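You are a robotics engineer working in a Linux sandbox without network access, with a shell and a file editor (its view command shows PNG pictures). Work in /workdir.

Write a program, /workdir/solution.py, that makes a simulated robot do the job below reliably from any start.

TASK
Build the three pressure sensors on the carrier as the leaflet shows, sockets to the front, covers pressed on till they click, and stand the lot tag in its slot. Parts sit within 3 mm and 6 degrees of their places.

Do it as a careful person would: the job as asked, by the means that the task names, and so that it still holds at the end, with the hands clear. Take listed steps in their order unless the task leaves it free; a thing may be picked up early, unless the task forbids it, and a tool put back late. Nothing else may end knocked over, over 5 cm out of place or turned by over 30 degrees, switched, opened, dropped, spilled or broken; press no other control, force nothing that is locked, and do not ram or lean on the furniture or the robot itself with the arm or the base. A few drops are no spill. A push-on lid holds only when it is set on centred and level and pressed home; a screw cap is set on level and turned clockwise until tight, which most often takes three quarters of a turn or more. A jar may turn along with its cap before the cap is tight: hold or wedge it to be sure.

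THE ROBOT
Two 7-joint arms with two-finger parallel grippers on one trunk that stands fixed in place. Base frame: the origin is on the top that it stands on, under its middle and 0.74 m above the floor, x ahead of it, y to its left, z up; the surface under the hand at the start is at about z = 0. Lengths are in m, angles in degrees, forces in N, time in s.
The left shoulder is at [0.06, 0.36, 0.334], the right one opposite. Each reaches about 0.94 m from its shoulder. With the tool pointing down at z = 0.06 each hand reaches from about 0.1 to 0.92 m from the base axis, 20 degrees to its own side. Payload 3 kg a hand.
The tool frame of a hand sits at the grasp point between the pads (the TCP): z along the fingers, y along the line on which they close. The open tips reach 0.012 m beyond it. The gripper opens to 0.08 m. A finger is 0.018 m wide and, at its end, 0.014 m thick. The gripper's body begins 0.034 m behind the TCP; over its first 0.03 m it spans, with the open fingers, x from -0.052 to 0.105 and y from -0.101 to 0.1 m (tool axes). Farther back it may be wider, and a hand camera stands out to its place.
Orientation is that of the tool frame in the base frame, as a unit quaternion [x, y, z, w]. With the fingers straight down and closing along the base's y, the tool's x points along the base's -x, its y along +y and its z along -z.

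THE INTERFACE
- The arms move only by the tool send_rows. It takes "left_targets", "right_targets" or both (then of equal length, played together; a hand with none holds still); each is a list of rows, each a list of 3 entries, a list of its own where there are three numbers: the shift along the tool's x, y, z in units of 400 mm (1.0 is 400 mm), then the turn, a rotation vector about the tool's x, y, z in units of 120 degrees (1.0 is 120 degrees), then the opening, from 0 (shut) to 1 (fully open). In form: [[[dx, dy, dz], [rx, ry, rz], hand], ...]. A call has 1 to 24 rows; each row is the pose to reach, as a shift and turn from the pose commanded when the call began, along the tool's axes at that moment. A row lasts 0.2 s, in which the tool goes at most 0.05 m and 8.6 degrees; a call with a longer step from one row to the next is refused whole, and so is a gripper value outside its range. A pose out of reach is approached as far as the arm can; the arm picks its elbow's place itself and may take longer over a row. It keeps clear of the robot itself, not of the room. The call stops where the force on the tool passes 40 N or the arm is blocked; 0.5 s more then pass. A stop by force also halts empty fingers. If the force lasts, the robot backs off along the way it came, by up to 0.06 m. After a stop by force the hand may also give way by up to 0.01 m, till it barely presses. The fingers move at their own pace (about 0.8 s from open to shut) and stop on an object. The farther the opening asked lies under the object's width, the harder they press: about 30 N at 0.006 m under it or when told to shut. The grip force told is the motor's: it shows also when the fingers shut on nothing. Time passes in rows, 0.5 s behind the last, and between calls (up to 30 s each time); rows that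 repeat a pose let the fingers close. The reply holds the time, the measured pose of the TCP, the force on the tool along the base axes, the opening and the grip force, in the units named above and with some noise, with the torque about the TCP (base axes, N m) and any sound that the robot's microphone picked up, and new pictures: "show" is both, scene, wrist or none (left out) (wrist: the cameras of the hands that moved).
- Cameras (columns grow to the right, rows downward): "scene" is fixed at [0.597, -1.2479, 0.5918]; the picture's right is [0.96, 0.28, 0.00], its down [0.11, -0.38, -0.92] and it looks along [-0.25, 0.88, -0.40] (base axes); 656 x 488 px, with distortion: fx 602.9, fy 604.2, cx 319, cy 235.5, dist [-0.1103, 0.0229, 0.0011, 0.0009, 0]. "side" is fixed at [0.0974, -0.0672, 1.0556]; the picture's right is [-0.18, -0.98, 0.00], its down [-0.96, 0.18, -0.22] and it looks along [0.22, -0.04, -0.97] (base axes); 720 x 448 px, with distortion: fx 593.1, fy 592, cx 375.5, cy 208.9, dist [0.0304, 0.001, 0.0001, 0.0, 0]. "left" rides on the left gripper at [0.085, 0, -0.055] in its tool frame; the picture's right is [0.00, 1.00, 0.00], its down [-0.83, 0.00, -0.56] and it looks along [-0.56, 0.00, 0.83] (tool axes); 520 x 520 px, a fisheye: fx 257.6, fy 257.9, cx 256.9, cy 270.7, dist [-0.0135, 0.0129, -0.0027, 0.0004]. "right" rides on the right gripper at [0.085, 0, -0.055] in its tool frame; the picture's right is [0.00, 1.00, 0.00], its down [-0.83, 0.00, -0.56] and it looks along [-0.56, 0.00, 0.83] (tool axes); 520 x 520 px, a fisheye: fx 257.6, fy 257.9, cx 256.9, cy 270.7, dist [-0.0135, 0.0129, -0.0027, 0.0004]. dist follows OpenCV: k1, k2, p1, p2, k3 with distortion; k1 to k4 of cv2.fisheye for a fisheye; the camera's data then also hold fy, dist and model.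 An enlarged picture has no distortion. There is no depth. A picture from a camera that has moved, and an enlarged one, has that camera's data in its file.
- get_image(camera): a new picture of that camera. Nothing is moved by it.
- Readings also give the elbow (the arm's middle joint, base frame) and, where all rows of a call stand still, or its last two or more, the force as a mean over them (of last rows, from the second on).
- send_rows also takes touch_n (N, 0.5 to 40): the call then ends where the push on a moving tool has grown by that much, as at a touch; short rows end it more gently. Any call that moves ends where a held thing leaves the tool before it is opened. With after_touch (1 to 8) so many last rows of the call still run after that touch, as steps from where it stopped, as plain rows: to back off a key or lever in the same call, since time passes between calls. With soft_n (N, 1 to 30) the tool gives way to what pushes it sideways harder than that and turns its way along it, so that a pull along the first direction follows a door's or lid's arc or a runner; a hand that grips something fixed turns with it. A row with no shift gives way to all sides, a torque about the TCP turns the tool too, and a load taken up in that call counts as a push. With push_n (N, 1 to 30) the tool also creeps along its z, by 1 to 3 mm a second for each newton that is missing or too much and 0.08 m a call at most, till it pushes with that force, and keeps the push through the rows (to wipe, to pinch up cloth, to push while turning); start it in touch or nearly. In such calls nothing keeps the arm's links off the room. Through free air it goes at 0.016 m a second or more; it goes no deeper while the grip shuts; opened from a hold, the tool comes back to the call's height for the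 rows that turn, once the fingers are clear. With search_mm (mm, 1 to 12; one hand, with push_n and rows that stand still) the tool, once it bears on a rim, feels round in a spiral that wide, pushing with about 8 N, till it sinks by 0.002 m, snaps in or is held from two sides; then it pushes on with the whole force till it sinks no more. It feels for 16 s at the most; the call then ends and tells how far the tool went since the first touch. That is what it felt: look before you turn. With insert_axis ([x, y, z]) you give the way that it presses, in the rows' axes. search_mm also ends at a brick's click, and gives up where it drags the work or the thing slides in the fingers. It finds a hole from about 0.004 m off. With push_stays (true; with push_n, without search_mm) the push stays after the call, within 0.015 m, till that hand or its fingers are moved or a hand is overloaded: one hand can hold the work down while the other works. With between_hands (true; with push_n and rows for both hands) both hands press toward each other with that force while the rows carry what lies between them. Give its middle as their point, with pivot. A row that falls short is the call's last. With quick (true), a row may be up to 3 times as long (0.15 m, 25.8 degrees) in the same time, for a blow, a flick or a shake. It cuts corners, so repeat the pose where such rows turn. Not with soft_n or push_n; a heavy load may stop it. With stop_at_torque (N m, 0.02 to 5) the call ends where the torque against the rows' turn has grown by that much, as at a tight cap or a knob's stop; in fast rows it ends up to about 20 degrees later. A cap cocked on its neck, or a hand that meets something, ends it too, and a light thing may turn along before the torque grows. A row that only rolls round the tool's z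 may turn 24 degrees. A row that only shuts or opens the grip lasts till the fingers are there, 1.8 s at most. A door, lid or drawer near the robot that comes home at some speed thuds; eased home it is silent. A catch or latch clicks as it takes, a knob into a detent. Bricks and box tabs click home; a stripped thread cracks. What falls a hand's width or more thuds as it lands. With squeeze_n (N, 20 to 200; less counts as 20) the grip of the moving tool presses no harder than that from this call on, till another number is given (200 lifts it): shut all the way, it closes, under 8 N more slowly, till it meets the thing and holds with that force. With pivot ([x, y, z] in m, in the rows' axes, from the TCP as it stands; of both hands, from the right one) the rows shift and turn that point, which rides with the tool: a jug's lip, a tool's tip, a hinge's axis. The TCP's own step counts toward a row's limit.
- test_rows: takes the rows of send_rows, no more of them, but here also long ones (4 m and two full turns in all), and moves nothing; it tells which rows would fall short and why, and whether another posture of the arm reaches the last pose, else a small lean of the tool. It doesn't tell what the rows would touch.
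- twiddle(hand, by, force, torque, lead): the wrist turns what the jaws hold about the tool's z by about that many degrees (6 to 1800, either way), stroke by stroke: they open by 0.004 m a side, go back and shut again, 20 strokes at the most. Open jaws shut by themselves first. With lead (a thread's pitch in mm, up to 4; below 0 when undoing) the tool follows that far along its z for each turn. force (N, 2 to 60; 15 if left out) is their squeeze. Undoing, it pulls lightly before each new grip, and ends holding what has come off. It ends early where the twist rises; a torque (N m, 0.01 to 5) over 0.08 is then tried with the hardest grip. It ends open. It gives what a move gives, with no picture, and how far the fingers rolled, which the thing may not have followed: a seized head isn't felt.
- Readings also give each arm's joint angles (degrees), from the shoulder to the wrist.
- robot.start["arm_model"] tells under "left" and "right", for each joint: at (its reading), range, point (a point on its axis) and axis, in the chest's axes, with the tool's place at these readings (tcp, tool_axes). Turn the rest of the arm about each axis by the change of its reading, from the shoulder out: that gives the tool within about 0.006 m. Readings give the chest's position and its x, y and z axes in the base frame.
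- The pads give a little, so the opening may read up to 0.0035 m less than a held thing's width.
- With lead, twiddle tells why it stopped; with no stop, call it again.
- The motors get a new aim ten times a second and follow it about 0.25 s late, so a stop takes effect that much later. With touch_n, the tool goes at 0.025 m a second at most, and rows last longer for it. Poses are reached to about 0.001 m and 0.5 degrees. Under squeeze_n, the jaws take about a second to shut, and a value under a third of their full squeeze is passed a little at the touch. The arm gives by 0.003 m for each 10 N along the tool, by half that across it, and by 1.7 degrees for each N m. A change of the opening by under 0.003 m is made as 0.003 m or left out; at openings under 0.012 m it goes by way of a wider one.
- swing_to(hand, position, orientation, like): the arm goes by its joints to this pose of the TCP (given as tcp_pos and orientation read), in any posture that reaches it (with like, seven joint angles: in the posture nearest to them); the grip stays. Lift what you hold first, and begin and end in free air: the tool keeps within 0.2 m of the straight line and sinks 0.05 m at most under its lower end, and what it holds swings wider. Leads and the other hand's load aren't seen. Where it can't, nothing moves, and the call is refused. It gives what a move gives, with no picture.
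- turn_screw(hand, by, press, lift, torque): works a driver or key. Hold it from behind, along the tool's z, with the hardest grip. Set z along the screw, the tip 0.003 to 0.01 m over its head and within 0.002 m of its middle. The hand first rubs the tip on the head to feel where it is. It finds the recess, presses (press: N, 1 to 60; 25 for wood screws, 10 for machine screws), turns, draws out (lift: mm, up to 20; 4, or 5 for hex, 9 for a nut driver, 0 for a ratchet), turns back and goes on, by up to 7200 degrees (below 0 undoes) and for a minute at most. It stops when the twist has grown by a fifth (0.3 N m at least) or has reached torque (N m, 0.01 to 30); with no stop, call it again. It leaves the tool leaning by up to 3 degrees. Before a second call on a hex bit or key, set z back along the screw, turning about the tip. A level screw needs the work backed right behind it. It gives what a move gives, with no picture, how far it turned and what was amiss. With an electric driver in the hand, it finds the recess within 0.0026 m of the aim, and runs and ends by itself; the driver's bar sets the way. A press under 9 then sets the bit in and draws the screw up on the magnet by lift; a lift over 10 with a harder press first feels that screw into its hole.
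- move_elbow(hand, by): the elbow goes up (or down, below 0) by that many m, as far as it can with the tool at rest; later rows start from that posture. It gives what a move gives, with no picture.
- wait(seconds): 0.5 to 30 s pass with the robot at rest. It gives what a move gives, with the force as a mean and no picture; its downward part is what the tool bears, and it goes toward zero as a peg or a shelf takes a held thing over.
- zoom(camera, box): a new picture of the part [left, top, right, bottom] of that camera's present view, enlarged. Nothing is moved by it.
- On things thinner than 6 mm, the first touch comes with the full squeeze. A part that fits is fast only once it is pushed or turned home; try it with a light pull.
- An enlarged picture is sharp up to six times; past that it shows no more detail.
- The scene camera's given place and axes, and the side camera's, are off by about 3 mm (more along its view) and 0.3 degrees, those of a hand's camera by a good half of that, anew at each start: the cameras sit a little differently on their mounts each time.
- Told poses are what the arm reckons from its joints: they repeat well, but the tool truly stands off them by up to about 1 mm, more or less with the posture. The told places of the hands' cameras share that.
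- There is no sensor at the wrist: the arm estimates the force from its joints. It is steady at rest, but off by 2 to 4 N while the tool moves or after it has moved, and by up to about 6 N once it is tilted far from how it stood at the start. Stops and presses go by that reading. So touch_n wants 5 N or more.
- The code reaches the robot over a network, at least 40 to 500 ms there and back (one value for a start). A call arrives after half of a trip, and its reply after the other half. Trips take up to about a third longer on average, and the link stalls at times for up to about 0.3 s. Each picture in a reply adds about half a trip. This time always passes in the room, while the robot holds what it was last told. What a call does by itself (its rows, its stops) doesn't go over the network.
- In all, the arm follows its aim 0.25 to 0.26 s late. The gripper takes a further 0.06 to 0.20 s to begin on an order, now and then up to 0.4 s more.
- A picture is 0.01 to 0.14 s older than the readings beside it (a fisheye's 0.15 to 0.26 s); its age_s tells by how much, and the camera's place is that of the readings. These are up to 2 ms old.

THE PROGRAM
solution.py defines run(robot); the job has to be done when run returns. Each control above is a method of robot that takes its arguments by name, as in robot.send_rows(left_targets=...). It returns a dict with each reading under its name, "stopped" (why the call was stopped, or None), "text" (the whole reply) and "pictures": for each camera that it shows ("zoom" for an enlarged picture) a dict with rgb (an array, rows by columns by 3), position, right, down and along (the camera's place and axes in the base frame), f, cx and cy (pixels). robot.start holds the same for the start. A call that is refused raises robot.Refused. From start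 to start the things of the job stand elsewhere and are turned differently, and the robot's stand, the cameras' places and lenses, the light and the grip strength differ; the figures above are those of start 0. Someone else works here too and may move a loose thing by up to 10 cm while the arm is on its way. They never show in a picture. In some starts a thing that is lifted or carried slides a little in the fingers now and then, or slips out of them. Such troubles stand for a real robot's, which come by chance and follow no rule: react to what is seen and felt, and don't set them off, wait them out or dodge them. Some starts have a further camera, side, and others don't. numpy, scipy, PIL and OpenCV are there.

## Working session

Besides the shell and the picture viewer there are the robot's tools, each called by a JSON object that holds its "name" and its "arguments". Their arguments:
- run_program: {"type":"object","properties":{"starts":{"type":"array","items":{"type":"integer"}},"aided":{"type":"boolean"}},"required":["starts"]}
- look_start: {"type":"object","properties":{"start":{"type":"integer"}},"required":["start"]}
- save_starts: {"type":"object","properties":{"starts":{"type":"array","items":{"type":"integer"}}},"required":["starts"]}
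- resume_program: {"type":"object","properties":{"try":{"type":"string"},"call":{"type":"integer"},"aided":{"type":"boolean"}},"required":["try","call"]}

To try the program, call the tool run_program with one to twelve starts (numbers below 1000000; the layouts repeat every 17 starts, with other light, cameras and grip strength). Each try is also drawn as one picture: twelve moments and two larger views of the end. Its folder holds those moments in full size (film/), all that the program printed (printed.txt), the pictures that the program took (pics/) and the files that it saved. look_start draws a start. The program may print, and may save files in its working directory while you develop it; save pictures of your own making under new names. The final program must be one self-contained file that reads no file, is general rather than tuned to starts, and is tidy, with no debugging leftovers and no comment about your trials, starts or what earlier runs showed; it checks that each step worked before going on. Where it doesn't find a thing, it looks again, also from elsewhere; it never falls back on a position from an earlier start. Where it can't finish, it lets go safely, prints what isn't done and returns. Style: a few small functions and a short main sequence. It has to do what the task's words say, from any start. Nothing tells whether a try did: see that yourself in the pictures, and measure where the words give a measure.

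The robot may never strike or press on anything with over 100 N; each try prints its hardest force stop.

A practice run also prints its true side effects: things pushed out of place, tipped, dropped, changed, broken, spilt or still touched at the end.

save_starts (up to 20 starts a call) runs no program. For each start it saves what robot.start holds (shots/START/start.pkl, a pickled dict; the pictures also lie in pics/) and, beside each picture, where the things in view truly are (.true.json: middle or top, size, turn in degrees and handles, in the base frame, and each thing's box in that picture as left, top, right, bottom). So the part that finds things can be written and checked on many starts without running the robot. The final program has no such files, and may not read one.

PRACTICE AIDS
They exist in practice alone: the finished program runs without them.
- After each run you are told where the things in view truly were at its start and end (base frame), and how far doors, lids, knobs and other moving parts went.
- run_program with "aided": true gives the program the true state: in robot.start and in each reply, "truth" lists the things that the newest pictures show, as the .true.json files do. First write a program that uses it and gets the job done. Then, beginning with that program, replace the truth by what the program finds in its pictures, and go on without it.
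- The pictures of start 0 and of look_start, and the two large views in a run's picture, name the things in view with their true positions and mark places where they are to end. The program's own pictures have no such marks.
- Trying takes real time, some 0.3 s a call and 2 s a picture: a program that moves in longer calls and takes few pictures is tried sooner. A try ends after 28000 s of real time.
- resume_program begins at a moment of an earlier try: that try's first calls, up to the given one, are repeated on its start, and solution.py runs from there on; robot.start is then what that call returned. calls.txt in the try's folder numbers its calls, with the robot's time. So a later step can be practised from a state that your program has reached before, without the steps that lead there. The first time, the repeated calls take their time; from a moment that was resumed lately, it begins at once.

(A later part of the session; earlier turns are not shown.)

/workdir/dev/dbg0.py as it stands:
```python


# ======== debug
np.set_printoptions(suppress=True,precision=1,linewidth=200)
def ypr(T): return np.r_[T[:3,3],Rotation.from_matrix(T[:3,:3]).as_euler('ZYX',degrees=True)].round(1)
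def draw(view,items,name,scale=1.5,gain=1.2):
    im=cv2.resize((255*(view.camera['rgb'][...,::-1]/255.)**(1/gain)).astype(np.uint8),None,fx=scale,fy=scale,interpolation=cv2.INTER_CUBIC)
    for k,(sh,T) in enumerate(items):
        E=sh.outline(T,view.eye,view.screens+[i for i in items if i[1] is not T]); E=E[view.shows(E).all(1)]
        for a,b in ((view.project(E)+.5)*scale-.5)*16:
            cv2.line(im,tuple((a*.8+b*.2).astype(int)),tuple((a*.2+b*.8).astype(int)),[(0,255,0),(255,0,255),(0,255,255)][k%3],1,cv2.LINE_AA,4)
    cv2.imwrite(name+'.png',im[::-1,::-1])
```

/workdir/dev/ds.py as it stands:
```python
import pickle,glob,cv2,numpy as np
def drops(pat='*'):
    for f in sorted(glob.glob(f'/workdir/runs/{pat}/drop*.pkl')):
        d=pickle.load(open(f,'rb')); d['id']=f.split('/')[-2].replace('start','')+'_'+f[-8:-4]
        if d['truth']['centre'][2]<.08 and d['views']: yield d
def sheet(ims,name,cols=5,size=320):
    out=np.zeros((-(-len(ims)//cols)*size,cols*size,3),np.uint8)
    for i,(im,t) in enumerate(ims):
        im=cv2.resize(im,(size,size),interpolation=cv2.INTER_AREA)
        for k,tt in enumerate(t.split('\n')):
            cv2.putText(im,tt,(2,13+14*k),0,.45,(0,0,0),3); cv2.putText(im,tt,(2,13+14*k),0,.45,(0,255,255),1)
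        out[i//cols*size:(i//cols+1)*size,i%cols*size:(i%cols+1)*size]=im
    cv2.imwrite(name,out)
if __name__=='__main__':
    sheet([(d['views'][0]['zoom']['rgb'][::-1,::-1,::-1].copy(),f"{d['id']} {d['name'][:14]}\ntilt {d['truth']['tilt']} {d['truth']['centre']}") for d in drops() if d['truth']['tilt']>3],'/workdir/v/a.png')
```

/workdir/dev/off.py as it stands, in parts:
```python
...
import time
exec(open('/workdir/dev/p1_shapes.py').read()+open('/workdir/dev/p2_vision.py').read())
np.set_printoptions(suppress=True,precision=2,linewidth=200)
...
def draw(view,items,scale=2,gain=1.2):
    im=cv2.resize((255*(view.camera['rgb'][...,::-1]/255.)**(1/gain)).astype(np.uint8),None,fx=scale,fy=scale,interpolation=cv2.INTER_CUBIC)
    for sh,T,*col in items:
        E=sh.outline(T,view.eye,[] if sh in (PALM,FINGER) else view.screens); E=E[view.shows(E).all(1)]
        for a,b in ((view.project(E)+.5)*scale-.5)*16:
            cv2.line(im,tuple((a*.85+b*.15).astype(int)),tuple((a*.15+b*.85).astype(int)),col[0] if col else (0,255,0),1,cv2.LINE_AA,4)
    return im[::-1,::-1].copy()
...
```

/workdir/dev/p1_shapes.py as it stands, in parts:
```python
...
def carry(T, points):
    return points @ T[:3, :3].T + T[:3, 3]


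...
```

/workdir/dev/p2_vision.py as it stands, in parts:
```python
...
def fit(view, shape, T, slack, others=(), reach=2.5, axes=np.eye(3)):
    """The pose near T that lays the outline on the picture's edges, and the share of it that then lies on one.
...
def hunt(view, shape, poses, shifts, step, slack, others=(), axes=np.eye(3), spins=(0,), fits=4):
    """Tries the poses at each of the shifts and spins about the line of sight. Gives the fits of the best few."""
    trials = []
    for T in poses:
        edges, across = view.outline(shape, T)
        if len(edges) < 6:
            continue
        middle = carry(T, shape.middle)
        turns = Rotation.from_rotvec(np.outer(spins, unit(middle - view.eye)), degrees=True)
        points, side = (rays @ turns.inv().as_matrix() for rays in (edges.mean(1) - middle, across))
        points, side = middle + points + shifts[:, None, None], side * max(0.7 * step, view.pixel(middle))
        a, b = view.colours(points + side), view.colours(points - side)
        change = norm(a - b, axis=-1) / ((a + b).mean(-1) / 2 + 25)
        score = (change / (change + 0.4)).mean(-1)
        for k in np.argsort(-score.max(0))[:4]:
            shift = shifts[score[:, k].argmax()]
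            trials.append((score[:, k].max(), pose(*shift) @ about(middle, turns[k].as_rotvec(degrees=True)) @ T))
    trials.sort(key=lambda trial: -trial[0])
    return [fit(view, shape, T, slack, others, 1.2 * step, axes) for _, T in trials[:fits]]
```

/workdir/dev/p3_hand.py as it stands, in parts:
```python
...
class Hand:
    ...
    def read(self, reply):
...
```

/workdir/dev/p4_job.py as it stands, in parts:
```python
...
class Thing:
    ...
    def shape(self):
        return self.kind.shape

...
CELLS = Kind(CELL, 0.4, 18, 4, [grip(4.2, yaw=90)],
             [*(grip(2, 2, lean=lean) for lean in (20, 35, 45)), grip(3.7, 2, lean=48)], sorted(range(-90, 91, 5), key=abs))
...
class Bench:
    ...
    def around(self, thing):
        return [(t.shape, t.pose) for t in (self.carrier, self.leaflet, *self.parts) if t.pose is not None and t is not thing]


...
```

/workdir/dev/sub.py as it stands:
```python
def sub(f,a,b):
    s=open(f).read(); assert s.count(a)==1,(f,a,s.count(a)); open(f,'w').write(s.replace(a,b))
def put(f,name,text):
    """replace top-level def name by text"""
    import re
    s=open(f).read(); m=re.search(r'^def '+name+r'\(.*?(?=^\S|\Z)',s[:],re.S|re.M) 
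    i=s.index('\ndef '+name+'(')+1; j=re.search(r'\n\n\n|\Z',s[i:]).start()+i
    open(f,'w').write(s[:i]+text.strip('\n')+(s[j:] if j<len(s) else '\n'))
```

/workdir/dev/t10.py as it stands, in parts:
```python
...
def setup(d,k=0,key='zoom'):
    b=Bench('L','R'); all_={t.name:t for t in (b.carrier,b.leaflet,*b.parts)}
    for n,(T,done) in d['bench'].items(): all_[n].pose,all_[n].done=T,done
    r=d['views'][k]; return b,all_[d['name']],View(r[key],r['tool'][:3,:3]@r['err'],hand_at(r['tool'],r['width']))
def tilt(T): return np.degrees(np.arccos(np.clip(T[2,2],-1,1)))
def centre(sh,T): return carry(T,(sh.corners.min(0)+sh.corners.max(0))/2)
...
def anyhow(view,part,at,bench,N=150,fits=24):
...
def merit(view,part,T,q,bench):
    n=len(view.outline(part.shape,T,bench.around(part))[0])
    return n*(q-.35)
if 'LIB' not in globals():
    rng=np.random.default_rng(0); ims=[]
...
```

View /workdir/v/a.png

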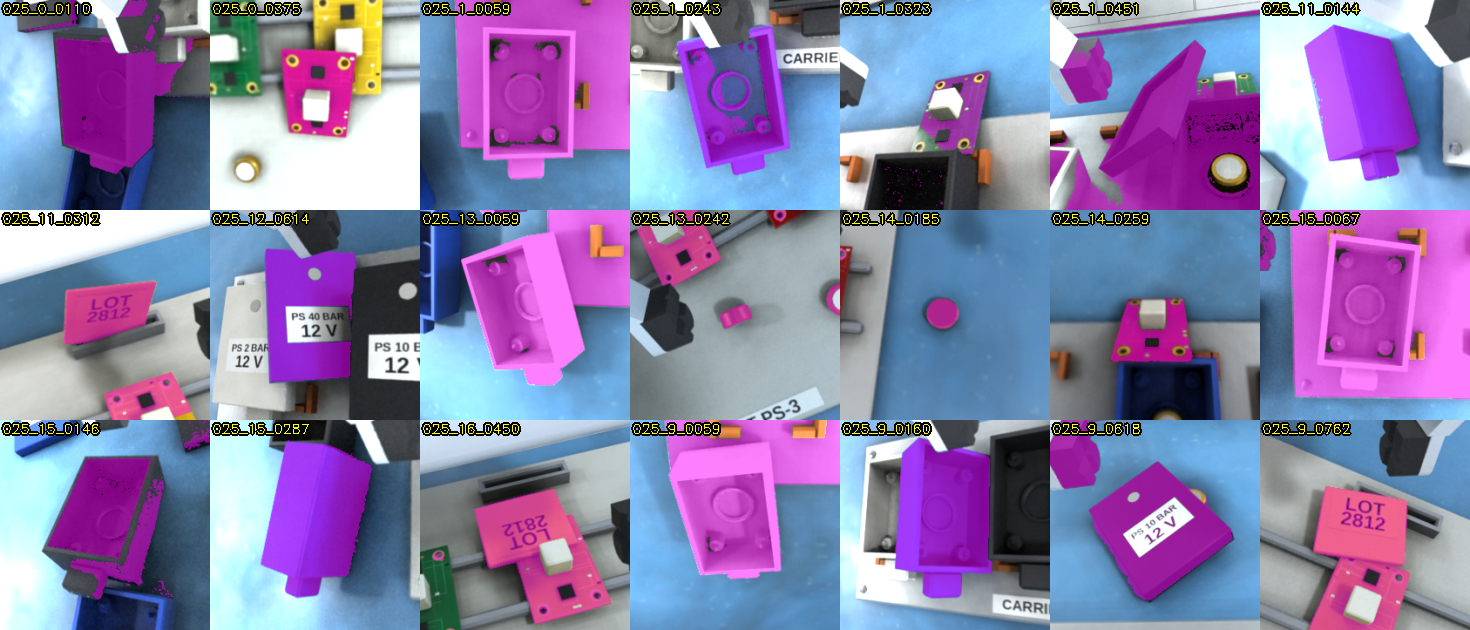

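```bash
cd /workdir/dev; python3 - <<'E'
from sub import *
sub('p2_vision.py','score = (change / (change + 0.4)).mean(-1)','score = (change / (change + 0.4) - BASE).sum(-1)')
sub('p2_vision.py','np.argsort(-score.max(0))[:4]','np.argsort(-score.max(0))[:KEEP]')
s=open('t10.py').read(); s=s[:s.index("if 'LIB'")]+'''
def case(a):
    global BASE,KEEP
    d,BASE,KEEP,N,fits=a; t=d['truth']; rng=np.random.default_rng(int(d['id'][-4:]))
    b,p,v=setup(d); c=np.array(t['centre'])*1000; t0=time.time()
    F=anyhow(v,p,c+np.r_[rng.uniform(-6,6,2),0],b,N,fits)
    F=[fit(v,p.shape,T,(10,10,10,15,15,15),b.around(p),2) for T,q in F]
    ok=[abs(tilt(T)-t['tilt'])<8 and norm(centre(p.shape,T)-c)<(9 if p.kind is CELLS else 5) for T,q in F]
    M=[merit(v,p,*f,b) for f in F]; i=int(np.argmax(M))
    return d['id'],F,ok,M,time.time()-t0
if 'LIB' not in globals():
    from multiprocessing import Pool; cv2.setNumThreads(1)
    D=[d for d in drops() if d['truth']['tilt']>3]
    for cfg in eval(sys.argv[1]):
        with Pool(2) as P: R=P.map(case,[(d,*cfg) for d in D])
        print(cfg,'t',round(np.mean([r[4] for r in R]),1),' '.join((str(r[2].index(True)) if any(r[2]) else '-')+('' if r[2][int(np.argmax(r[3]))] else '!') for r in R),flush=True)
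    pickle.dump(R,open('/tmp/R.pkl','wb'))
'''
open('t10.py','w').write(s)
E
export OMP_NUM_THREADS=1 OPENBLAS_NUM_THREADS=1; python3 t10.py "[(0.1,2,150,60),(0.2,2,150,60),(0.3,2,150,60),(0.2,1,150,150)]"
```

```text
(0.1, 2, 150, 60) t 7.9 14 0 1 -! 7 3! 21! 3! 5 8 6 24! 1 4 13 -! -! 15! 2 0 5!
(0.2, 2, 150, 60) t 7.9 17 0 1 -! 8 3! 24! 2! 1 7 6 24! 0 7 16 -! -! 16! 2 0 4!
(0.3, 2, 150, 60) t 7.9 22 0 3 57 13 3! 26! 2! 0 8 6 24! 0 8 22 -! -! 25! 4 0 4!
(0.2, 1, 150, 150) t 12.8 12 0 1 37 4 9! 18! 2! 1 5 3 12! 0 4 12 106! -! 11! 1 0 4!
```

```bash
cd /workdir/dev; cat > t11.py <<'E'
LIB=1; exec(open('/workdir/dev/t10.py').read())
R=pickle.load(open('/tmp/R.pkl','rb')); D={d['id']:d for d in drops()}; ims=[]
for id,F,ok,M,_ in R:
    i=int(np.argmax(M))
    if ok[i]: continue
    d=D[id]; b,p,v=setup(d); c=np.array(d['truth']['centre'])*1000
    js=[j for j in range(len(F)) if ok[j]]; J=[i]+([max(js,key=lambda j:M[j])] if js else [])
    print(id,p.name[:12],d['truth']['tilt'],' | '.join(f"tilt {tilt(F[j][0]):.0f} err {(centre(p.shape,F[j][0])-c).round()} q {F[j][1]:.2f} M {M[j]:.1f} low {carry(F[j][0],p.shape.corners)[:,2].min():.0f}" for j in J))
    ims+=[(draw(v,[(p.shape,F[j][0])],1,1.4),f"{id} {ok[j]}") for j in J]
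sheet(ims,'/workdir/v/a.png',6,260)
E
rm -f ../v/a.png; python3 t11.py
```

```text
025_1_0451 black cover 140 tilt 40 err [-1. -0. -0.] q 0.64 M 16.0 low 7 | tilt 141 err [-1. -0. -1.] q 0.57 M 13.4 low 8
025_11_0144 blue housing 90 tilt 48 err [  3. -43.  36.] q 0.68 M 21.9 low 16 | tilt 83 err [-1.  1. -1.] q 0.59 M 17.4 low -3
025_11_0312 lot tag 13 tilt 94 err [ 2. -8. 19.] q 0.95 M 19.2 low 32 | tilt 13 err [ 0. -2.  0.] q 0.82 M 14.9 low 7
025_14_0185 cell of the  180 tilt 161 err [ 3.  2. -6.] q 0.96 M 11.1 low -9 | tilt 177 err [0. 1. 0.] q 0.80 M 8.1 low -1
025_15_0287 blue housing 90 tilt 44 err [ -2. -12.  29.] q 0.84 M 29.3 low 20 | tilt 92 err [-0. -1. -0.] q 0.75 M 17.4 low -1
025_16_0450 lot tag 90 tilt 34 err [-5. -1.  9.] q 0.85 M 13.6 low 7
025_9_0059 white housin 10 tilt 10 err [15.  2.  2.] q 0.84 M 39.4 low -0 | tilt 3 err [3. 1. 1.] q 0.54 M 15.3 low 4
025_9_0762 lot tag 88 tilt 98 err [ -1. -11.  27.] q 0.78 M 13.7 low 20 | tilt 89 err [ 1.  1. -0.] q 0.75 M 12.9 low 14
```

View /workdir/v/a.png

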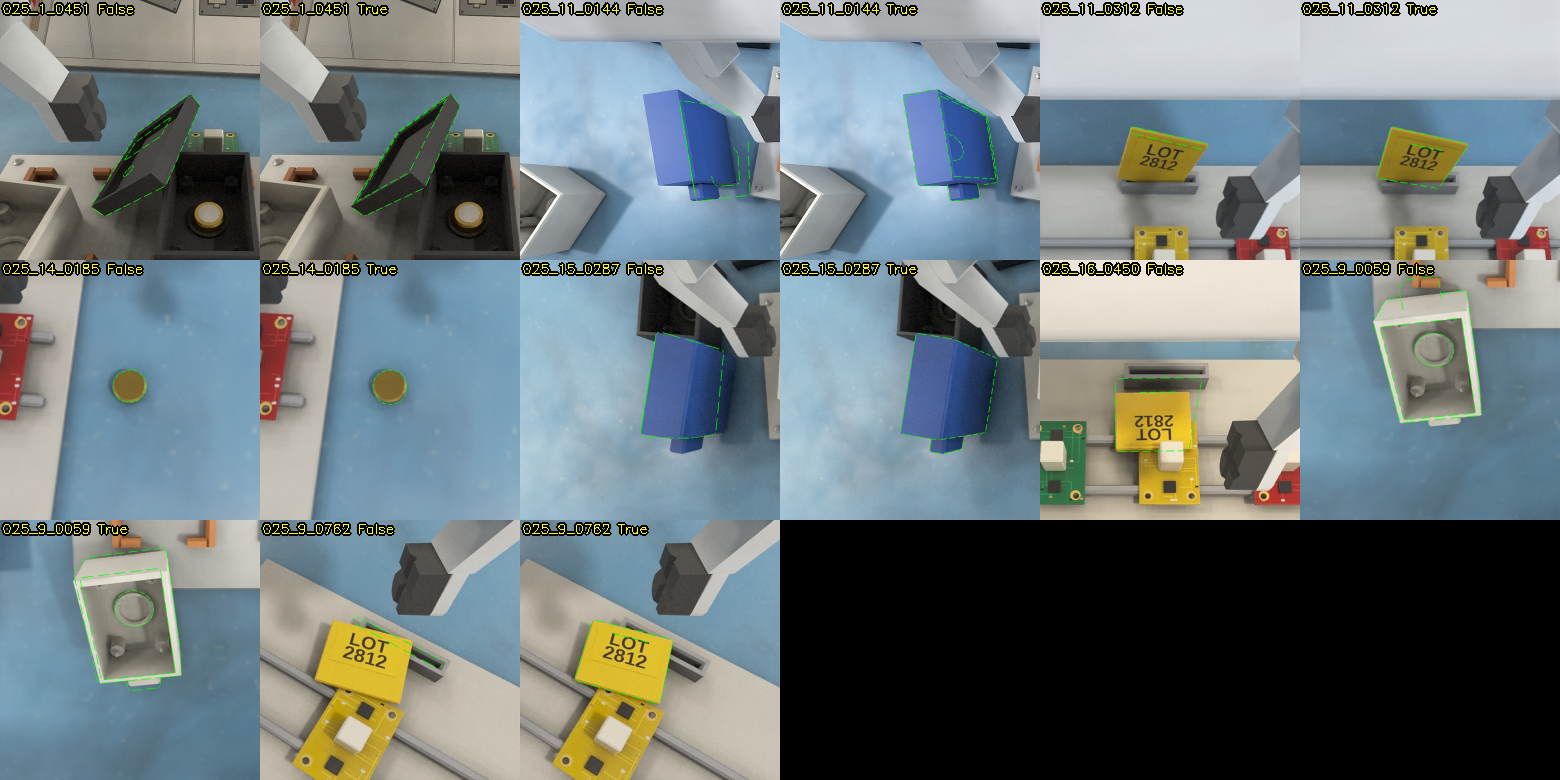

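```bash
cd /workdir; ls; ls dev dev/old; wc -l dev/*.py; cat dev/build.sh
```

```text
dev
pics
runs
shots
solution.py
start0
v
dev:
base.py
build.sh
bundle.py
core0.py
dbg0.py
dbg1.py
drop.py
ds.py
e1.py
e10.py
e11.py
e12.py
e13.py
e2.py
e3.py
e4.py
e5.py
e6.py
e7.py
e8.py
e9.py
exp.sh
m2.py
m3.py
m4.py
meas.py
mont.py
off.py
old
p1_shapes.py
p2_vision.py
p3_hand.py
p4_job.py
rep.py
sub.py
t1.py
t10.py
t11.py
t2.py
t3.py
t4.py
t5.py
t6.py
t7.py
t8.py
t9.py
truth.py

dev/old:
p1_shapes.py
p1_v2.py
p2_v2.py
p2_vision.py
p3_hand.py
p3_hand_v2.py
p4_job.py
p4_job_v2.py
p4_job_v3.py
    47 dev/base.py
    73 dev/bundle.py
    72 dev/core0.py
    12 dev/dbg0.py
    65 dev/dbg1.py
    57 dev/drop.py
    15 dev/ds.py
    18 dev/e1.py
    21 dev/e10.py
    27 dev/e11.py
    17 dev/e12.py
    26 dev/e13.py
    31 dev/e2.py
    32 dev/e3.py
    28 dev/e4.py
    36 dev/e5.py
    19 dev/e6.py
     6 dev/e7.py
    60 dev/e8.py
    22 dev/e9.py
    24 dev/m2.py
    71 dev/m3.py
    20 dev/m4.py
    31 dev/meas.py
    19 dev/mont.py
    31 dev/off.py
   158 dev/p1_shapes.py
   134 dev/p2_vision.py
   129 dev/p3_hand.py
   415 dev/p4_job.py
    11 dev/rep.py
     8 dev/sub.py
    25 dev/t1.py
    40 dev/t10.py
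    10 dev/t11.py
    20 dev/t2.py
    18 dev/t3.py
    11 dev/t4.py
    11 dev/t5.py
    14 dev/t6.py
    12 dev/t7.py
    11 dev/t8.py
    33 dev/t9.py
    13 dev/truth.py
  1953 total
#!/bin/bash
cd /workdir/dev
if [ "$1" = final ]; then cat p1_shapes.py p2_vision.py p3_hand.py p4_job.py > ../solution.py
else cat p1_shapes.py p2_vision.py p3_hand.py p4_job.py dbg0.py dbg1.py $1 > ../solution.py; fi
cd /tmp && python3 -c "
import runpy; runpy.run_path('/workdir/solution.py')"
```

```bash
cd /workdir; cat dev/p1_shapes.py
```

```text
"""Builds the three pressure sensors on the carrier and stands the lot tag in its slot.

Lengths are in mm, angles in degrees, poses are 4 x 4 matrices. A thing's frame lies in the middle
of its foot, with x to the back, y to the left and z up. Things are found by laying their outlines
over the pictures of the hand cameras.
"""
from dataclasses import dataclass
from functools import cached_property
from itertools import groupby, product

import cv2
import numpy as np
from numpy.linalg import inv, norm
from scipy.spatial import ConvexHull
from scipy.spatial.transform import Rotation

# ---------------------------------------------------------------- geometry


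def pose(x=0, y=0, z=0, yaw=0, pitch=0, roll=0):
    T = np.eye(4)
    T[:3, :3] = Rotation.from_euler("ZYX", [yaw, pitch, roll], degrees=True).as_matrix()
    T[:3, 3] = x, y, z
    return T


def turned(vector):
    T = np.eye(4)
    T[:3, :3] = Rotation.from_rotvec(vector, degrees=True).as_matrix()
    return T


def about(point, vector):
    return pose(*point) @ turned(vector) @ pose(*-point)


def unit(vector):
    return vector / norm(vector)


def carry(T, points):
    return points @ T[:3, :3].T + T[:3, 3]


def turn_between(A, B):
    """The rotation vector from A to B, in A's axes."""
    return Rotation.from_matrix(A[:3, :3].T @ B[:3, :3]).as_rotvec(degrees=True)


def grid(reach, step):
    ticks = np.arange(-reach, reach + step / 2, step)
    return np.array([(x, y, 0) for x, y in product(ticks, ticks)])


def oblong(x0, x1, y0, y1, z):
    return np.array([(x0, y0, z), (x1, y0, z), (x1, y1, z), (x0, y1, z)], float)


def circle(radius, z, x=0, y=0, n=16):
    a = np.arange(n) * 2 * np.pi / n
    radius *= 1 + (np.pi / n) ** 2 / 3
    return np.stack([x + radius * np.cos(a), y + radius * np.sin(a), z + 0 * a], 1)


def block(x0, x1, y0, y1, z0, z1, chamfer=0.0):
    return np.vstack([oblong(x0 + i, x1 - i, y0 + j, y1 - j, z)
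                      for i, j, k in chamfer * (1 - np.eye(3)) for z in (z0 + k, z1 - k)])


def stack(x0, x1, y0, y1, *levels):
    """The corners of an oblong body, given as (inset, height) of its levels."""
    return np.vstack([oblong(x0 + i, x1 - i, y0 + i, y1 - i, z) for i, z in levels])


def pieces(a, b, length):
    ends = np.linspace(a, b, 2 + int(norm(b - a) / length))
    return list(zip(ends, ends[1:]))


class Shape:
    """Convex bodies, with closed lines marked on them. Walls stand for a body that is hollow."""

    def __init__(self, bodies, marks=(), walls=None, piece=9.3):
        edges, faces = [], []
        for body in bodies:
            hull = ConvexHull(body)
            for (i, k), j in np.ndenumerate(hull.neighbors):
                a, b = body[np.delete(hull.simplices[i], k)]
                if i < j and norm(b - a) > 1.7 and not np.allclose(*hull.equations[[i, j]], atol=1e-3):
                    edges += pieces(a, b, piece)
                    faces += [hull.equations[[i, j]]] * (len(edges) - len(faces))
        for mark in marks:
            edges += [p for a, b in zip(mark, np.roll(mark, 1, 0)) for p in pieces(a, b, piece)]
        faces += [[(0, 0, 0, 1), (0, 0, 0, -1)]] * (len(edges) - len(faces))
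        self.edges, self.faces = np.array(edges), np.array(faces)
        self.solids = [np.unique(ConvexHull(b).equations.round(5), axis=0) for b in walls or bodies]
        self.corners = np.vstack(bodies)
        self.middle = (bodies[0].min(0) + bodies[0].max(0)) / 2
        self.size = np.ptp(bodies[0], axis=0)
        rim = self.edges[self.faces[:, 0, :3].any(1)].mean(1)
        self.skin = self.middle + 0.85 * (rim[(abs(rim - self.middle) <= self.size / 2 + 0.1).all(1)] - self.middle)

    def hides(self, T, points, eye):
        points, eye = carry(inv(T), points), carry(inv(T), eye)
        hidden = np.zeros(len(points), bool)
        for planes in self.solids:
            a, b = (p @ planes[:, :3].T + planes[:, 3] + 0.15 for p in (points, eye))
            crossing = a / (a - b + 1e-9)
            enter = np.where(a > 0, np.where(b > 0, 2, crossing), 0).max(1)
            hidden |= enter < np.where((a <= 0) & (b > 0), crossing, 1).min(1)
        return hidden

    def outline(self, T, eye, others=()):
        """The pieces of its silhouette and of its marks that neither it nor the others hide."""
        facing = self.faces @ np.append(carry(inv(T), eye), 1) > 0
        edges = carry(T, self.edges[facing[:, 0] != facing[:, 1]])
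        for shape, place in [(self, T), *others]:
            near_ends = 0.6 * edges + 0.4 * edges.mean(1, keepdims=True)
            edges = edges[~shape.hides(place, near_ends.reshape(-1, 3), eye).reshape(-1, 2).any(1)]
        return edges

    def gap(self, T, points):
        """How near the points come to it; below 0 inside."""
        points = carry(inv(T), points)
        return min((points @ planes[:, :3].T + planes[:, 3]).max(1).min() for planes in self.solids)


def gap(a, A, b, B):
    return min(a.gap(A, carry(B, b.edges.reshape(-1, 3))), b.gap(B, carry(A, a.edges.reshape(-1, 3))))


def mirrored(body):
    return [body * (i, j, 1) for i, j in product((1, -1), (1, -1))]


PLATE, NESTS, SLOT = 8, (90, 0, -90), -149
BRACKET = [np.vstack([block(23.5, 39.5, 24.5, 29.5, PLATE, 12.8), oblong(23.5, 39.5, 26, 29.5, 15)]),
           np.vstack([block(34.5, 39.5, 13.5, 24.5, PLATE, 12.8), oblong(36, 39.5, 13.5, 24.5, 15)])]
CARRIER = Shape([stack(-67, 60, -170, 144, (0, 0), (0, PLATE - 1), (1, PLATE)),
                 block(-29, 29, SLOT - 6, SLOT + 6, PLATE, 18)]
                + [b + (0, y, 0) for leg in BRACKET for b in mirrored(leg) for y in NESTS],
                [oblong(-26.6, 26.6, SLOT - 3.1, SLOT + 3.1, 18)], piece=17)
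SOCKET = block(-48, -32, -10, 10, 8, 19.6, 1.5)
HOUSING = Shape([stack(-34, 34, -24, 24, (1, 0), (0, 1), (0, 27), (1, 28)), SOCKET],
                [oblong(-31, 31, -21, 21, 28), circle(11.8, 7)],
                [SOCKET, block(-33, 33, -23, 23, 0, 3), block(-34, -31, -23, 23, 1, 27)]
                + mirrored(block(-33, 33, 21, 23, 0, 28))[:2] + mirrored(block(31, 33, -23, 23, 0, 28))[::2])
COVER = Shape([stack(-37.3, 37.3, -27.3, 27.3, (0, 0), (0, 9), (1, 10))],
              [oblong(-18, 2, -18, 18, 10), circle(4, 10, x=22, n=8), oblong(-34.6, 34.6, -24.6, 24.6, 0)])
BOARD = Shape([block(-29.25, 29.25, -19.25, 19.25, 0, 1.6), block(-7, 7, -7, 7, 0.6, 13.7, 1)],
              mirrored(circle(3.3, 1.6, 23.65, 13.75, n=8)) + mirrored(oblong(14, 22, -4, 4, 2.3))[::2])
CELL = Shape([np.vstack([circle(7.9, 0), circle(9, 1.1), circle(9, 7.9), circle(7.9, 9)])], [circle(6.2, 9)])
TAG = Shape([block(-1.5, 1.5, -25, 25, 0, 42, 0.6)], mirrored(np.array([(1.5, 0, 35.5), (1.5, 11.5, 35.5)])))
LEAFLET = Shape([np.vstack([block(0, 193, -210, 210, 0, 3), oblong(132, 138, -210, 210, 265)])], piece=20)
FINGER = Shape([block(-9, 9, 0, 14, -9, 12), np.vstack([oblong(-9, 9, 5, 14, -9), block(-10.5, 10.5, 12, 26, -37, -26)])])
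PALM = Shape([np.vstack([oblong(-22, 22, -100, 100, -35), block(-32, 32, -102, 102, -100, -55)]),
              block(-50, 50, -50, 50, -300, -100)], piece=15)
CAMERAS = Shape([block(65, 105, -20, 20, -78, -40), block(-52.5, -30, -21, 21, -82, -45.5)], piece=6)
```

```bash
cd /workdir; cat dev/p2_vision.py
```

```text
# ---------------------------------------------------------------- vision

TABLE_BLUE = np.array([72, 113, 150])
CELL_SIZE = 4
TABLE_GRID = grid(660, CELL_SIZE).reshape(331, 331, 3) + (360, 0, 0)
BASES = {"left": np.array([60, 360]), "right": np.array([60, -360])}
WORKSPACE = (abs(TABLE_GRID - (330, 0, 0)) < (290, 610, 1)).all(2) & (norm(abs(TABLE_GRID[..., :2]) - BASES["left"], axis=2) > 100)
PAINTS = {  # ranges of hue, saturation and value, in the light in which the table is TABLE_BLUE
    "white": ((-60, 300), (0, 0.2), (115, 999)), "black": ((-60, 300), (0, 0.45), (0, 115)),
    "blue": ((216, 250), (0.55, 1), (0, 999)), "red": ((-30, 14), (0.45, 1), (0, 999)),
    "green": ((85, 175), (0.3, 1), (0, 999)), "yellow": ((34, 65), (0.4, 1), (0, 999)),
    "brass": ((25, 65), (0.2, 1), (0, 999)), "orange": ((12, 33), (0.45, 1), (0, 999)),
    "table": ((195, 216), (0.25, 0.8), (60, 999))}


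class View:
    """One picture of a hand camera, with the (shape, pose) pairs that stand in its way."""

    def __init__(self, picture, offset, screens):
        self.camera, self.screens = picture, screens
        self.eye = 1000 * picture["position"] + offset
        self.axes = np.array([picture[k] for k in ("right", "down", "along")])
        self.rgb = cv2.GaussianBlur(picture["rgb"].astype(np.float32), (0, 0), 0.7)

    def project(self, points):
        c, p = self.camera, (points - self.eye) @ self.axes.T
        scale = 1 / np.maximum(p[..., 2], 1e-3)
        if c.get("model") == "fisheye":
            side = np.hypot(p[..., 0], p[..., 1]) + 1e-9
            angle = np.arctan2(side, p[..., 2])
            scale = np.where(angle < 1.08, angle * np.polyval([*c["dist"][::-1], 1], angle ** 2), 9) / side
        return p[..., :2] * scale[..., None] * (c["f"], c.get("fy", c["f"])) + (c["cx"], c["cy"])

    def shows(self, points):
        uv = self.project(points)
        return ((uv > 3) & (uv < np.array(self.rgb.shape[1::-1]) - 4)).all(-1)

    def colours(self, points):
        uv = self.project(points).astype(np.float32).reshape(len(points), -1, 2)
        return cv2.remap(self.rgb, uv, None, cv2.INTER_LINEAR, borderMode=cv2.BORDER_REPLICATE).reshape(points.shape)

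    @cached_property
    def gains(self):
        near = TABLE_GRID[norm(TABLE_GRID[..., :2] - self.eye[:2], axis=2) < 250]
        colours = self.colours(near[self.shows(near)])
        blueness = (colours[:, 2] - colours[:, 0]) / (colours.sum(1) + 30)
        low, high = np.percentile(blueness, [60, 90])
        return TABLE_BLUE / np.median(colours[(blueness >= low) & (blueness <= high)], 0)

    def painted(self, points, paint, shade=1):
        rgb = (self.colours(points) * self.gains / shade).astype(np.float32).reshape(len(points), -1, 3)
        hsv = cv2.cvtColor(rgb, cv2.COLOR_RGB2HSV).reshape(points.shape)
        hsv[..., 0] = (hsv[..., 0] + 60) % 360 - 60
        low, high = np.array(PAINTS[paint]).T
        return ((hsv >= low) & (hsv <= high)).all(-1) & self.shows(points)

    def patches(self, paint, size, height, shade=1):
        """The middles of the patches of this paint and about this size, the clearest first."""
        points = TABLE_GRID + (0, 0, height)
        mask = (self.painted(points, paint, shade) & WORKSPACE).astype(np.float32)
        mask = cv2.morphologyEx(mask, cv2.MORPH_CLOSE, np.ones([int(0.25 * size / CELL_SIZE) * 2 + 1] * 2))
        inner, outer = (cv2.GaussianBlur(mask, (0, 0), share * size / CELL_SIZE) for share in (0.35, 0.7))
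        score = inner - outer
        peaks = (score == cv2.dilate(score, np.ones((7, 7)))) & (score > 0.03)
        return points[peaks][np.argsort(-score[peaks])]

    def pixel(self, point):
        return norm(point - self.eye) / self.camera["f"]

    def outline(self, shape, T, others=()):
        """The pieces of outline in sight, and for each the direction across it and the line of sight."""
        edges = shape.outline(T, self.eye, [*self.screens, *others])
        edges = edges[self.shows(edges).all(1)]
        across = np.cross(edges[:, 0] - self.eye, edges[:, 1] - self.eye)
        return edges, across / norm(across, axis=1, keepdims=True)

    def nearest_edges(self, edges, across, reach):
        """How far across each piece an edge of the picture lies, and how strong that is."""
        step = max(0.7 * self.pixel(edges.mean((0, 1))), reach / 8)
        ticks = np.arange(-int(2 * reach / step) - 3, int(2 * reach / step) + 4) * step
        along = np.linspace(edges[:, 0], edges[:, 1], 9, axis=1)[:, 1:-1]
        profile = self.colours(along[:, :, None] + ticks[:, None] * across[:, None, None]).mean(1)
        slope = norm(profile[:, 2:] - profile[:, :-2], axis=2)
        before, here, after = slope[:, :-2], slope[:, 1:-1], slope[:, 2:]
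        strength = here * (here >= np.maximum(before, after)) / (profile[:, 2:-2].mean(2) + 25)
        best = np.arange(len(edges)), (strength * np.exp(-(ticks[2:-2] / reach) ** 2 / 2)).argmax(1)
        fine = (before - after)[best] / np.minimum((before - 2 * here + after)[best], -1e-6) / 2
        return ticks[2:-2][best[1]] + step * fine.clip(-0.5, 0.5), strength[best]


def fit(view, shape, T, slack, others=(), reach=2.5, axes=np.eye(3)):
    """The pose near T that lays the outline on the picture's edges, and the share of it that then lies on one.

    slack is how far it may shift along and turn about the axes.
    """
    start = carry(T, shape.middle)
    finest, moved = max(0.45, 1.2 * view.pixel(start)), np.zeros(6)
    for reach in np.geomspace(max(reach, finest), finest, 5).tolist() + [finest]:
        edges, across = view.outline(shape, T, others)
        if len(edges) < 6:
            return T, 0.0
        off, strength = view.nearest_edges(edges, across, reach)
        middle = carry(T, shape.middle)
        J = np.hstack([across @ axes, np.radians(np.cross(edges.mean(1) - middle, across)) @ axes])
        prior, step = np.diag(1 / np.square(slack)), np.zeros(6)
        for spread in (1, 0.6, 0.4, 0.4):
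            weight = strength / (strength + 0.15) / ((off - J @ step) ** 2 + (spread * reach) ** 2)
            step = np.linalg.solve(J.T * weight @ J + prior, J.T * weight @ off - prior @ moved)
        T = pose(*axes @ step[:3]) @ about(middle, axes @ step[3:]) @ T
        moved += step
    return T, np.mean(np.exp(-((off - J @ step) / finest * 1.5) ** 2) * np.minimum(1, strength / 0.1))


def hunt(view, shape, poses, shifts, step, slack, others=(), axes=np.eye(3), spins=(0,), fits=4):
    """Tries the poses at each of the shifts and spins about the line of sight. Gives the fits of the best few."""
    trials = []
    for T in poses:
        edges, across = view.outline(shape, T)
        if len(edges) < 6:
            continue
        middle = carry(T, shape.middle)
        turns = Rotation.from_rotvec(np.outer(spins, unit(middle - view.eye)), degrees=True)
        points, side = (rays @ turns.inv().as_matrix() for rays in (edges.mean(1) - middle, across))
        points, side = middle + points + shifts[:, None, None], side * max(0.7 * step, view.pixel(middle))
        a, b = view.colours(points + side), view.colours(points - side)
        change = norm(a - b, axis=-1) / ((a + b).mean(-1) / 2 + 25)
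        score = (change / (change + 0.4) - BASE).sum(-1)
        for k in np.argsort(-score.max(0))[:KEEP]:
            shift = shifts[score[:, k].argmax()]
            trials.append((score[:, k].max(), pose(*shift) @ about(middle, turns[k].as_rotvec(degrees=True)) @ T))
    trials.sort(key=lambda trial: -trial[0])
    return [fit(view, shape, T, slack, others, 1.2 * step, axes) for _, T in trials[:fits]]
```

```bash
cd /workdir; cat dev/p3_hand.py
```

```text
# ---------------------------------------------------------------- hands

DOWN = pose(pitch=180)
LANE = 395  # with its wrist at this x, a hand can turn and travel sideways, clear of its own arm and of the leaflet
ROOMY, CRAMPED = 330, 268  # how far from its foot an arm likes to have its wrist, and how far it must
HIGH = 330  # above everything on the table


class Trouble(Exception):
    """A step that did not work."""


def between(A, B, step):
    """Poses on the straight way from A to B, a row apart."""
    shift, turn = B[:3, 3] - A[:3, 3], turn_between(A, B)
    count = 1 + int(max(norm(shift) / step, norm(turn) / 7))
    return [pose(*shift * share) @ A @ turned(turn * share) for share in np.arange(1, count + 1) / count]


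def raised(T, by):
    return pose(z=by) @ T


def wrist(T):
    return carry(T, np.array([0, 0, -210]))[:2]


def in_lane(T):
    return pose(LANE - wrist(T)[0]) @ T


def hand_shapes(T, width):
    return [(PALM, T), (FINGER, T @ pose(y=width / 2)), (FINGER, T @ pose(y=-width / 2, yaw=180))]


class Hand:
    def __init__(self, robot, side):
        self.robot, self.side, self.outward = robot, side, np.sign(BASES[side][1])
        self.clicked, self.load = False, None
        self.read(robot.start)
        self.opening, self.camera_error = min(80, self.width), np.zeros(3)
        self.first_picture, self.first_pose = robot.start["pictures"][side], self.pose

    def read(self, reply):
        self.pose = pose(*1000 * np.array(reply[self.side + "_tcp_pos"]))
        self.pose[:3, :3] = Rotation.from_quat(reply[self.side + "_orientation"]).as_matrix()
        self.width = 1000 * reply[self.side + "_gripper_width"]
        self.force = np.array(reply[self.side + "_wrist_force"])
        self.twisted = abs(reply[self.side + "_joint angles"][2]) > 30
        self.stopped = reply["stopped"]
        self.clicked |= "snap" in reply["text"]

    def rows(self, poses):
        return {self.side + "_targets": [[(carry(inv(self.pose), T[:3, 3]) / 400).tolist(),
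                                          (turn_between(self.pose, T) / 120).tolist(), self.opening / 80] for T in poses]}

    def reaches(self, goals, spare=6):
        """Whether it can travel from goal to goal, with this much to spare towards the arm's foot."""
        poses = [T for A, B in zip((self.pose, *goals), goals) for T in self.route(A, B)]
        inward = [BASES[self.side] - T[:2, 3] for T in poses]
        poses = [pose(*spare * way / norm(way)) @ T for way, T in zip(inward, poses)]
        return "every row is in reach" in self.robot.test_rows(**self.rows(poses))["text"]

    def move(self, *goals, step=35, **options):
        """Goes straight from pose to pose, and tells whether it got there."""
        path = [T for A, B in zip((self.pose, *goals), goals) for T in between(A, B, step)]
        for first in range(0, len(path), 24):
            poses = path[first:first + 24]
            self.read(self.robot.send_rows(**self.rows(poses), **options))
            if self.stopped or norm(self.pose[:3, 3] - poses[-1][:3, 3]) > 8 or norm(turn_between(self.pose, poses[-1])) > 1.5:
                return False
        return True

    def room(self, T):
        return norm(wrist(T) - BASES[self.side])

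    def route(self, A, B):
        """The corners of a way that keeps off the arm's own foot and off the leaflet."""
        way = np.array([wrist(T) for T in (A, *between(A, B, 20))])
        clear = norm(way - BASES[self.side], axis=1).min() > ROOMY and way[:, 0].max() < LANE + 15
        return [B] if clear or norm(way - way[0], axis=1).max() < 40 else [in_lane(A), in_lane(B), B]

    def travel(self, goal):
        if not self.move(*self.route(self.pose, goal)):
            raise Trouble(self.stopped or f"the {self.side} hand fell short")

    def feel_to(self, goal, step=5):
        return self.move(goal, step=step, touch_n=8)

    def feel_round(self):
        """Feels in a spiral for the hole that what it holds has just missed."""
        self.read(self.robot.send_rows(**self.rows([self.pose] * 3), push_n=10, search_mm=4,
                                       insert_axis=(-self.pose[2, :3]).tolist()))

    def rise_to(self, height):
        self.move(raised(self.pose, max(0, height - self.pose[2, 3])))

    def swing(self, goal):
        """Goes to the goal from high above, where the arm takes a posture with its elbow up."""
        top, (x, y) = raised(goal, HIGH - goal[2, 3]), wrist(goal) - BASES[self.side]
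        heading = -self.outward * np.degrees(np.arctan2(y, x))
        start = pose(max(0, LANE - wrist(self.pose)[0]), 0, max(0, HIGH - self.pose[2, 3])) @ self.pose
        if self.move(start) or self.pose[2, 3] > HIGH - 15:
            self.read(self.robot.swing_to(hand=self.side, position=(top[:3, 3] / 1000).tolist(),
                                          orientation=Rotation.from_matrix(top[:3, :3]).as_quat().tolist(),
                                          like=[heading, -30, 0, 150, 0, 70, heading]))
        self.travel(goal)

    def set_fingers(self, opening, **options):
        self.opening = min(80, opening)
        self.read(self.robot.send_rows(**self.rows([self.pose]), **options))

    def rest(self):
        self.read(self.robot.wait(seconds=0.5))

    def look(self, at=None, radius=65):
        """The camera's view; with a point given, an enlarged one of what lies round it."""
        self.rest()
        if at is None:
            picture = self.robot.get_image(camera=self.side)["pictures"][self.side]
        else:
            lens, at = View(self.first_picture, 0, []), carry(self.first_pose @ inv(self.pose), at)
            half = min(200, radius / lens.pixel(at))
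            middle = lens.project(at).clip(half, len(lens.rgb) - half)
            box = np.hstack([middle - half, middle + half]).astype(int).tolist()
            picture = self.robot.zoom(camera=self.side, box=box)["pictures"]["zoom"]
        return View(picture, self.pose[:3, :3] @ self.camera_error, hand_shapes(self.pose, self.width))
```

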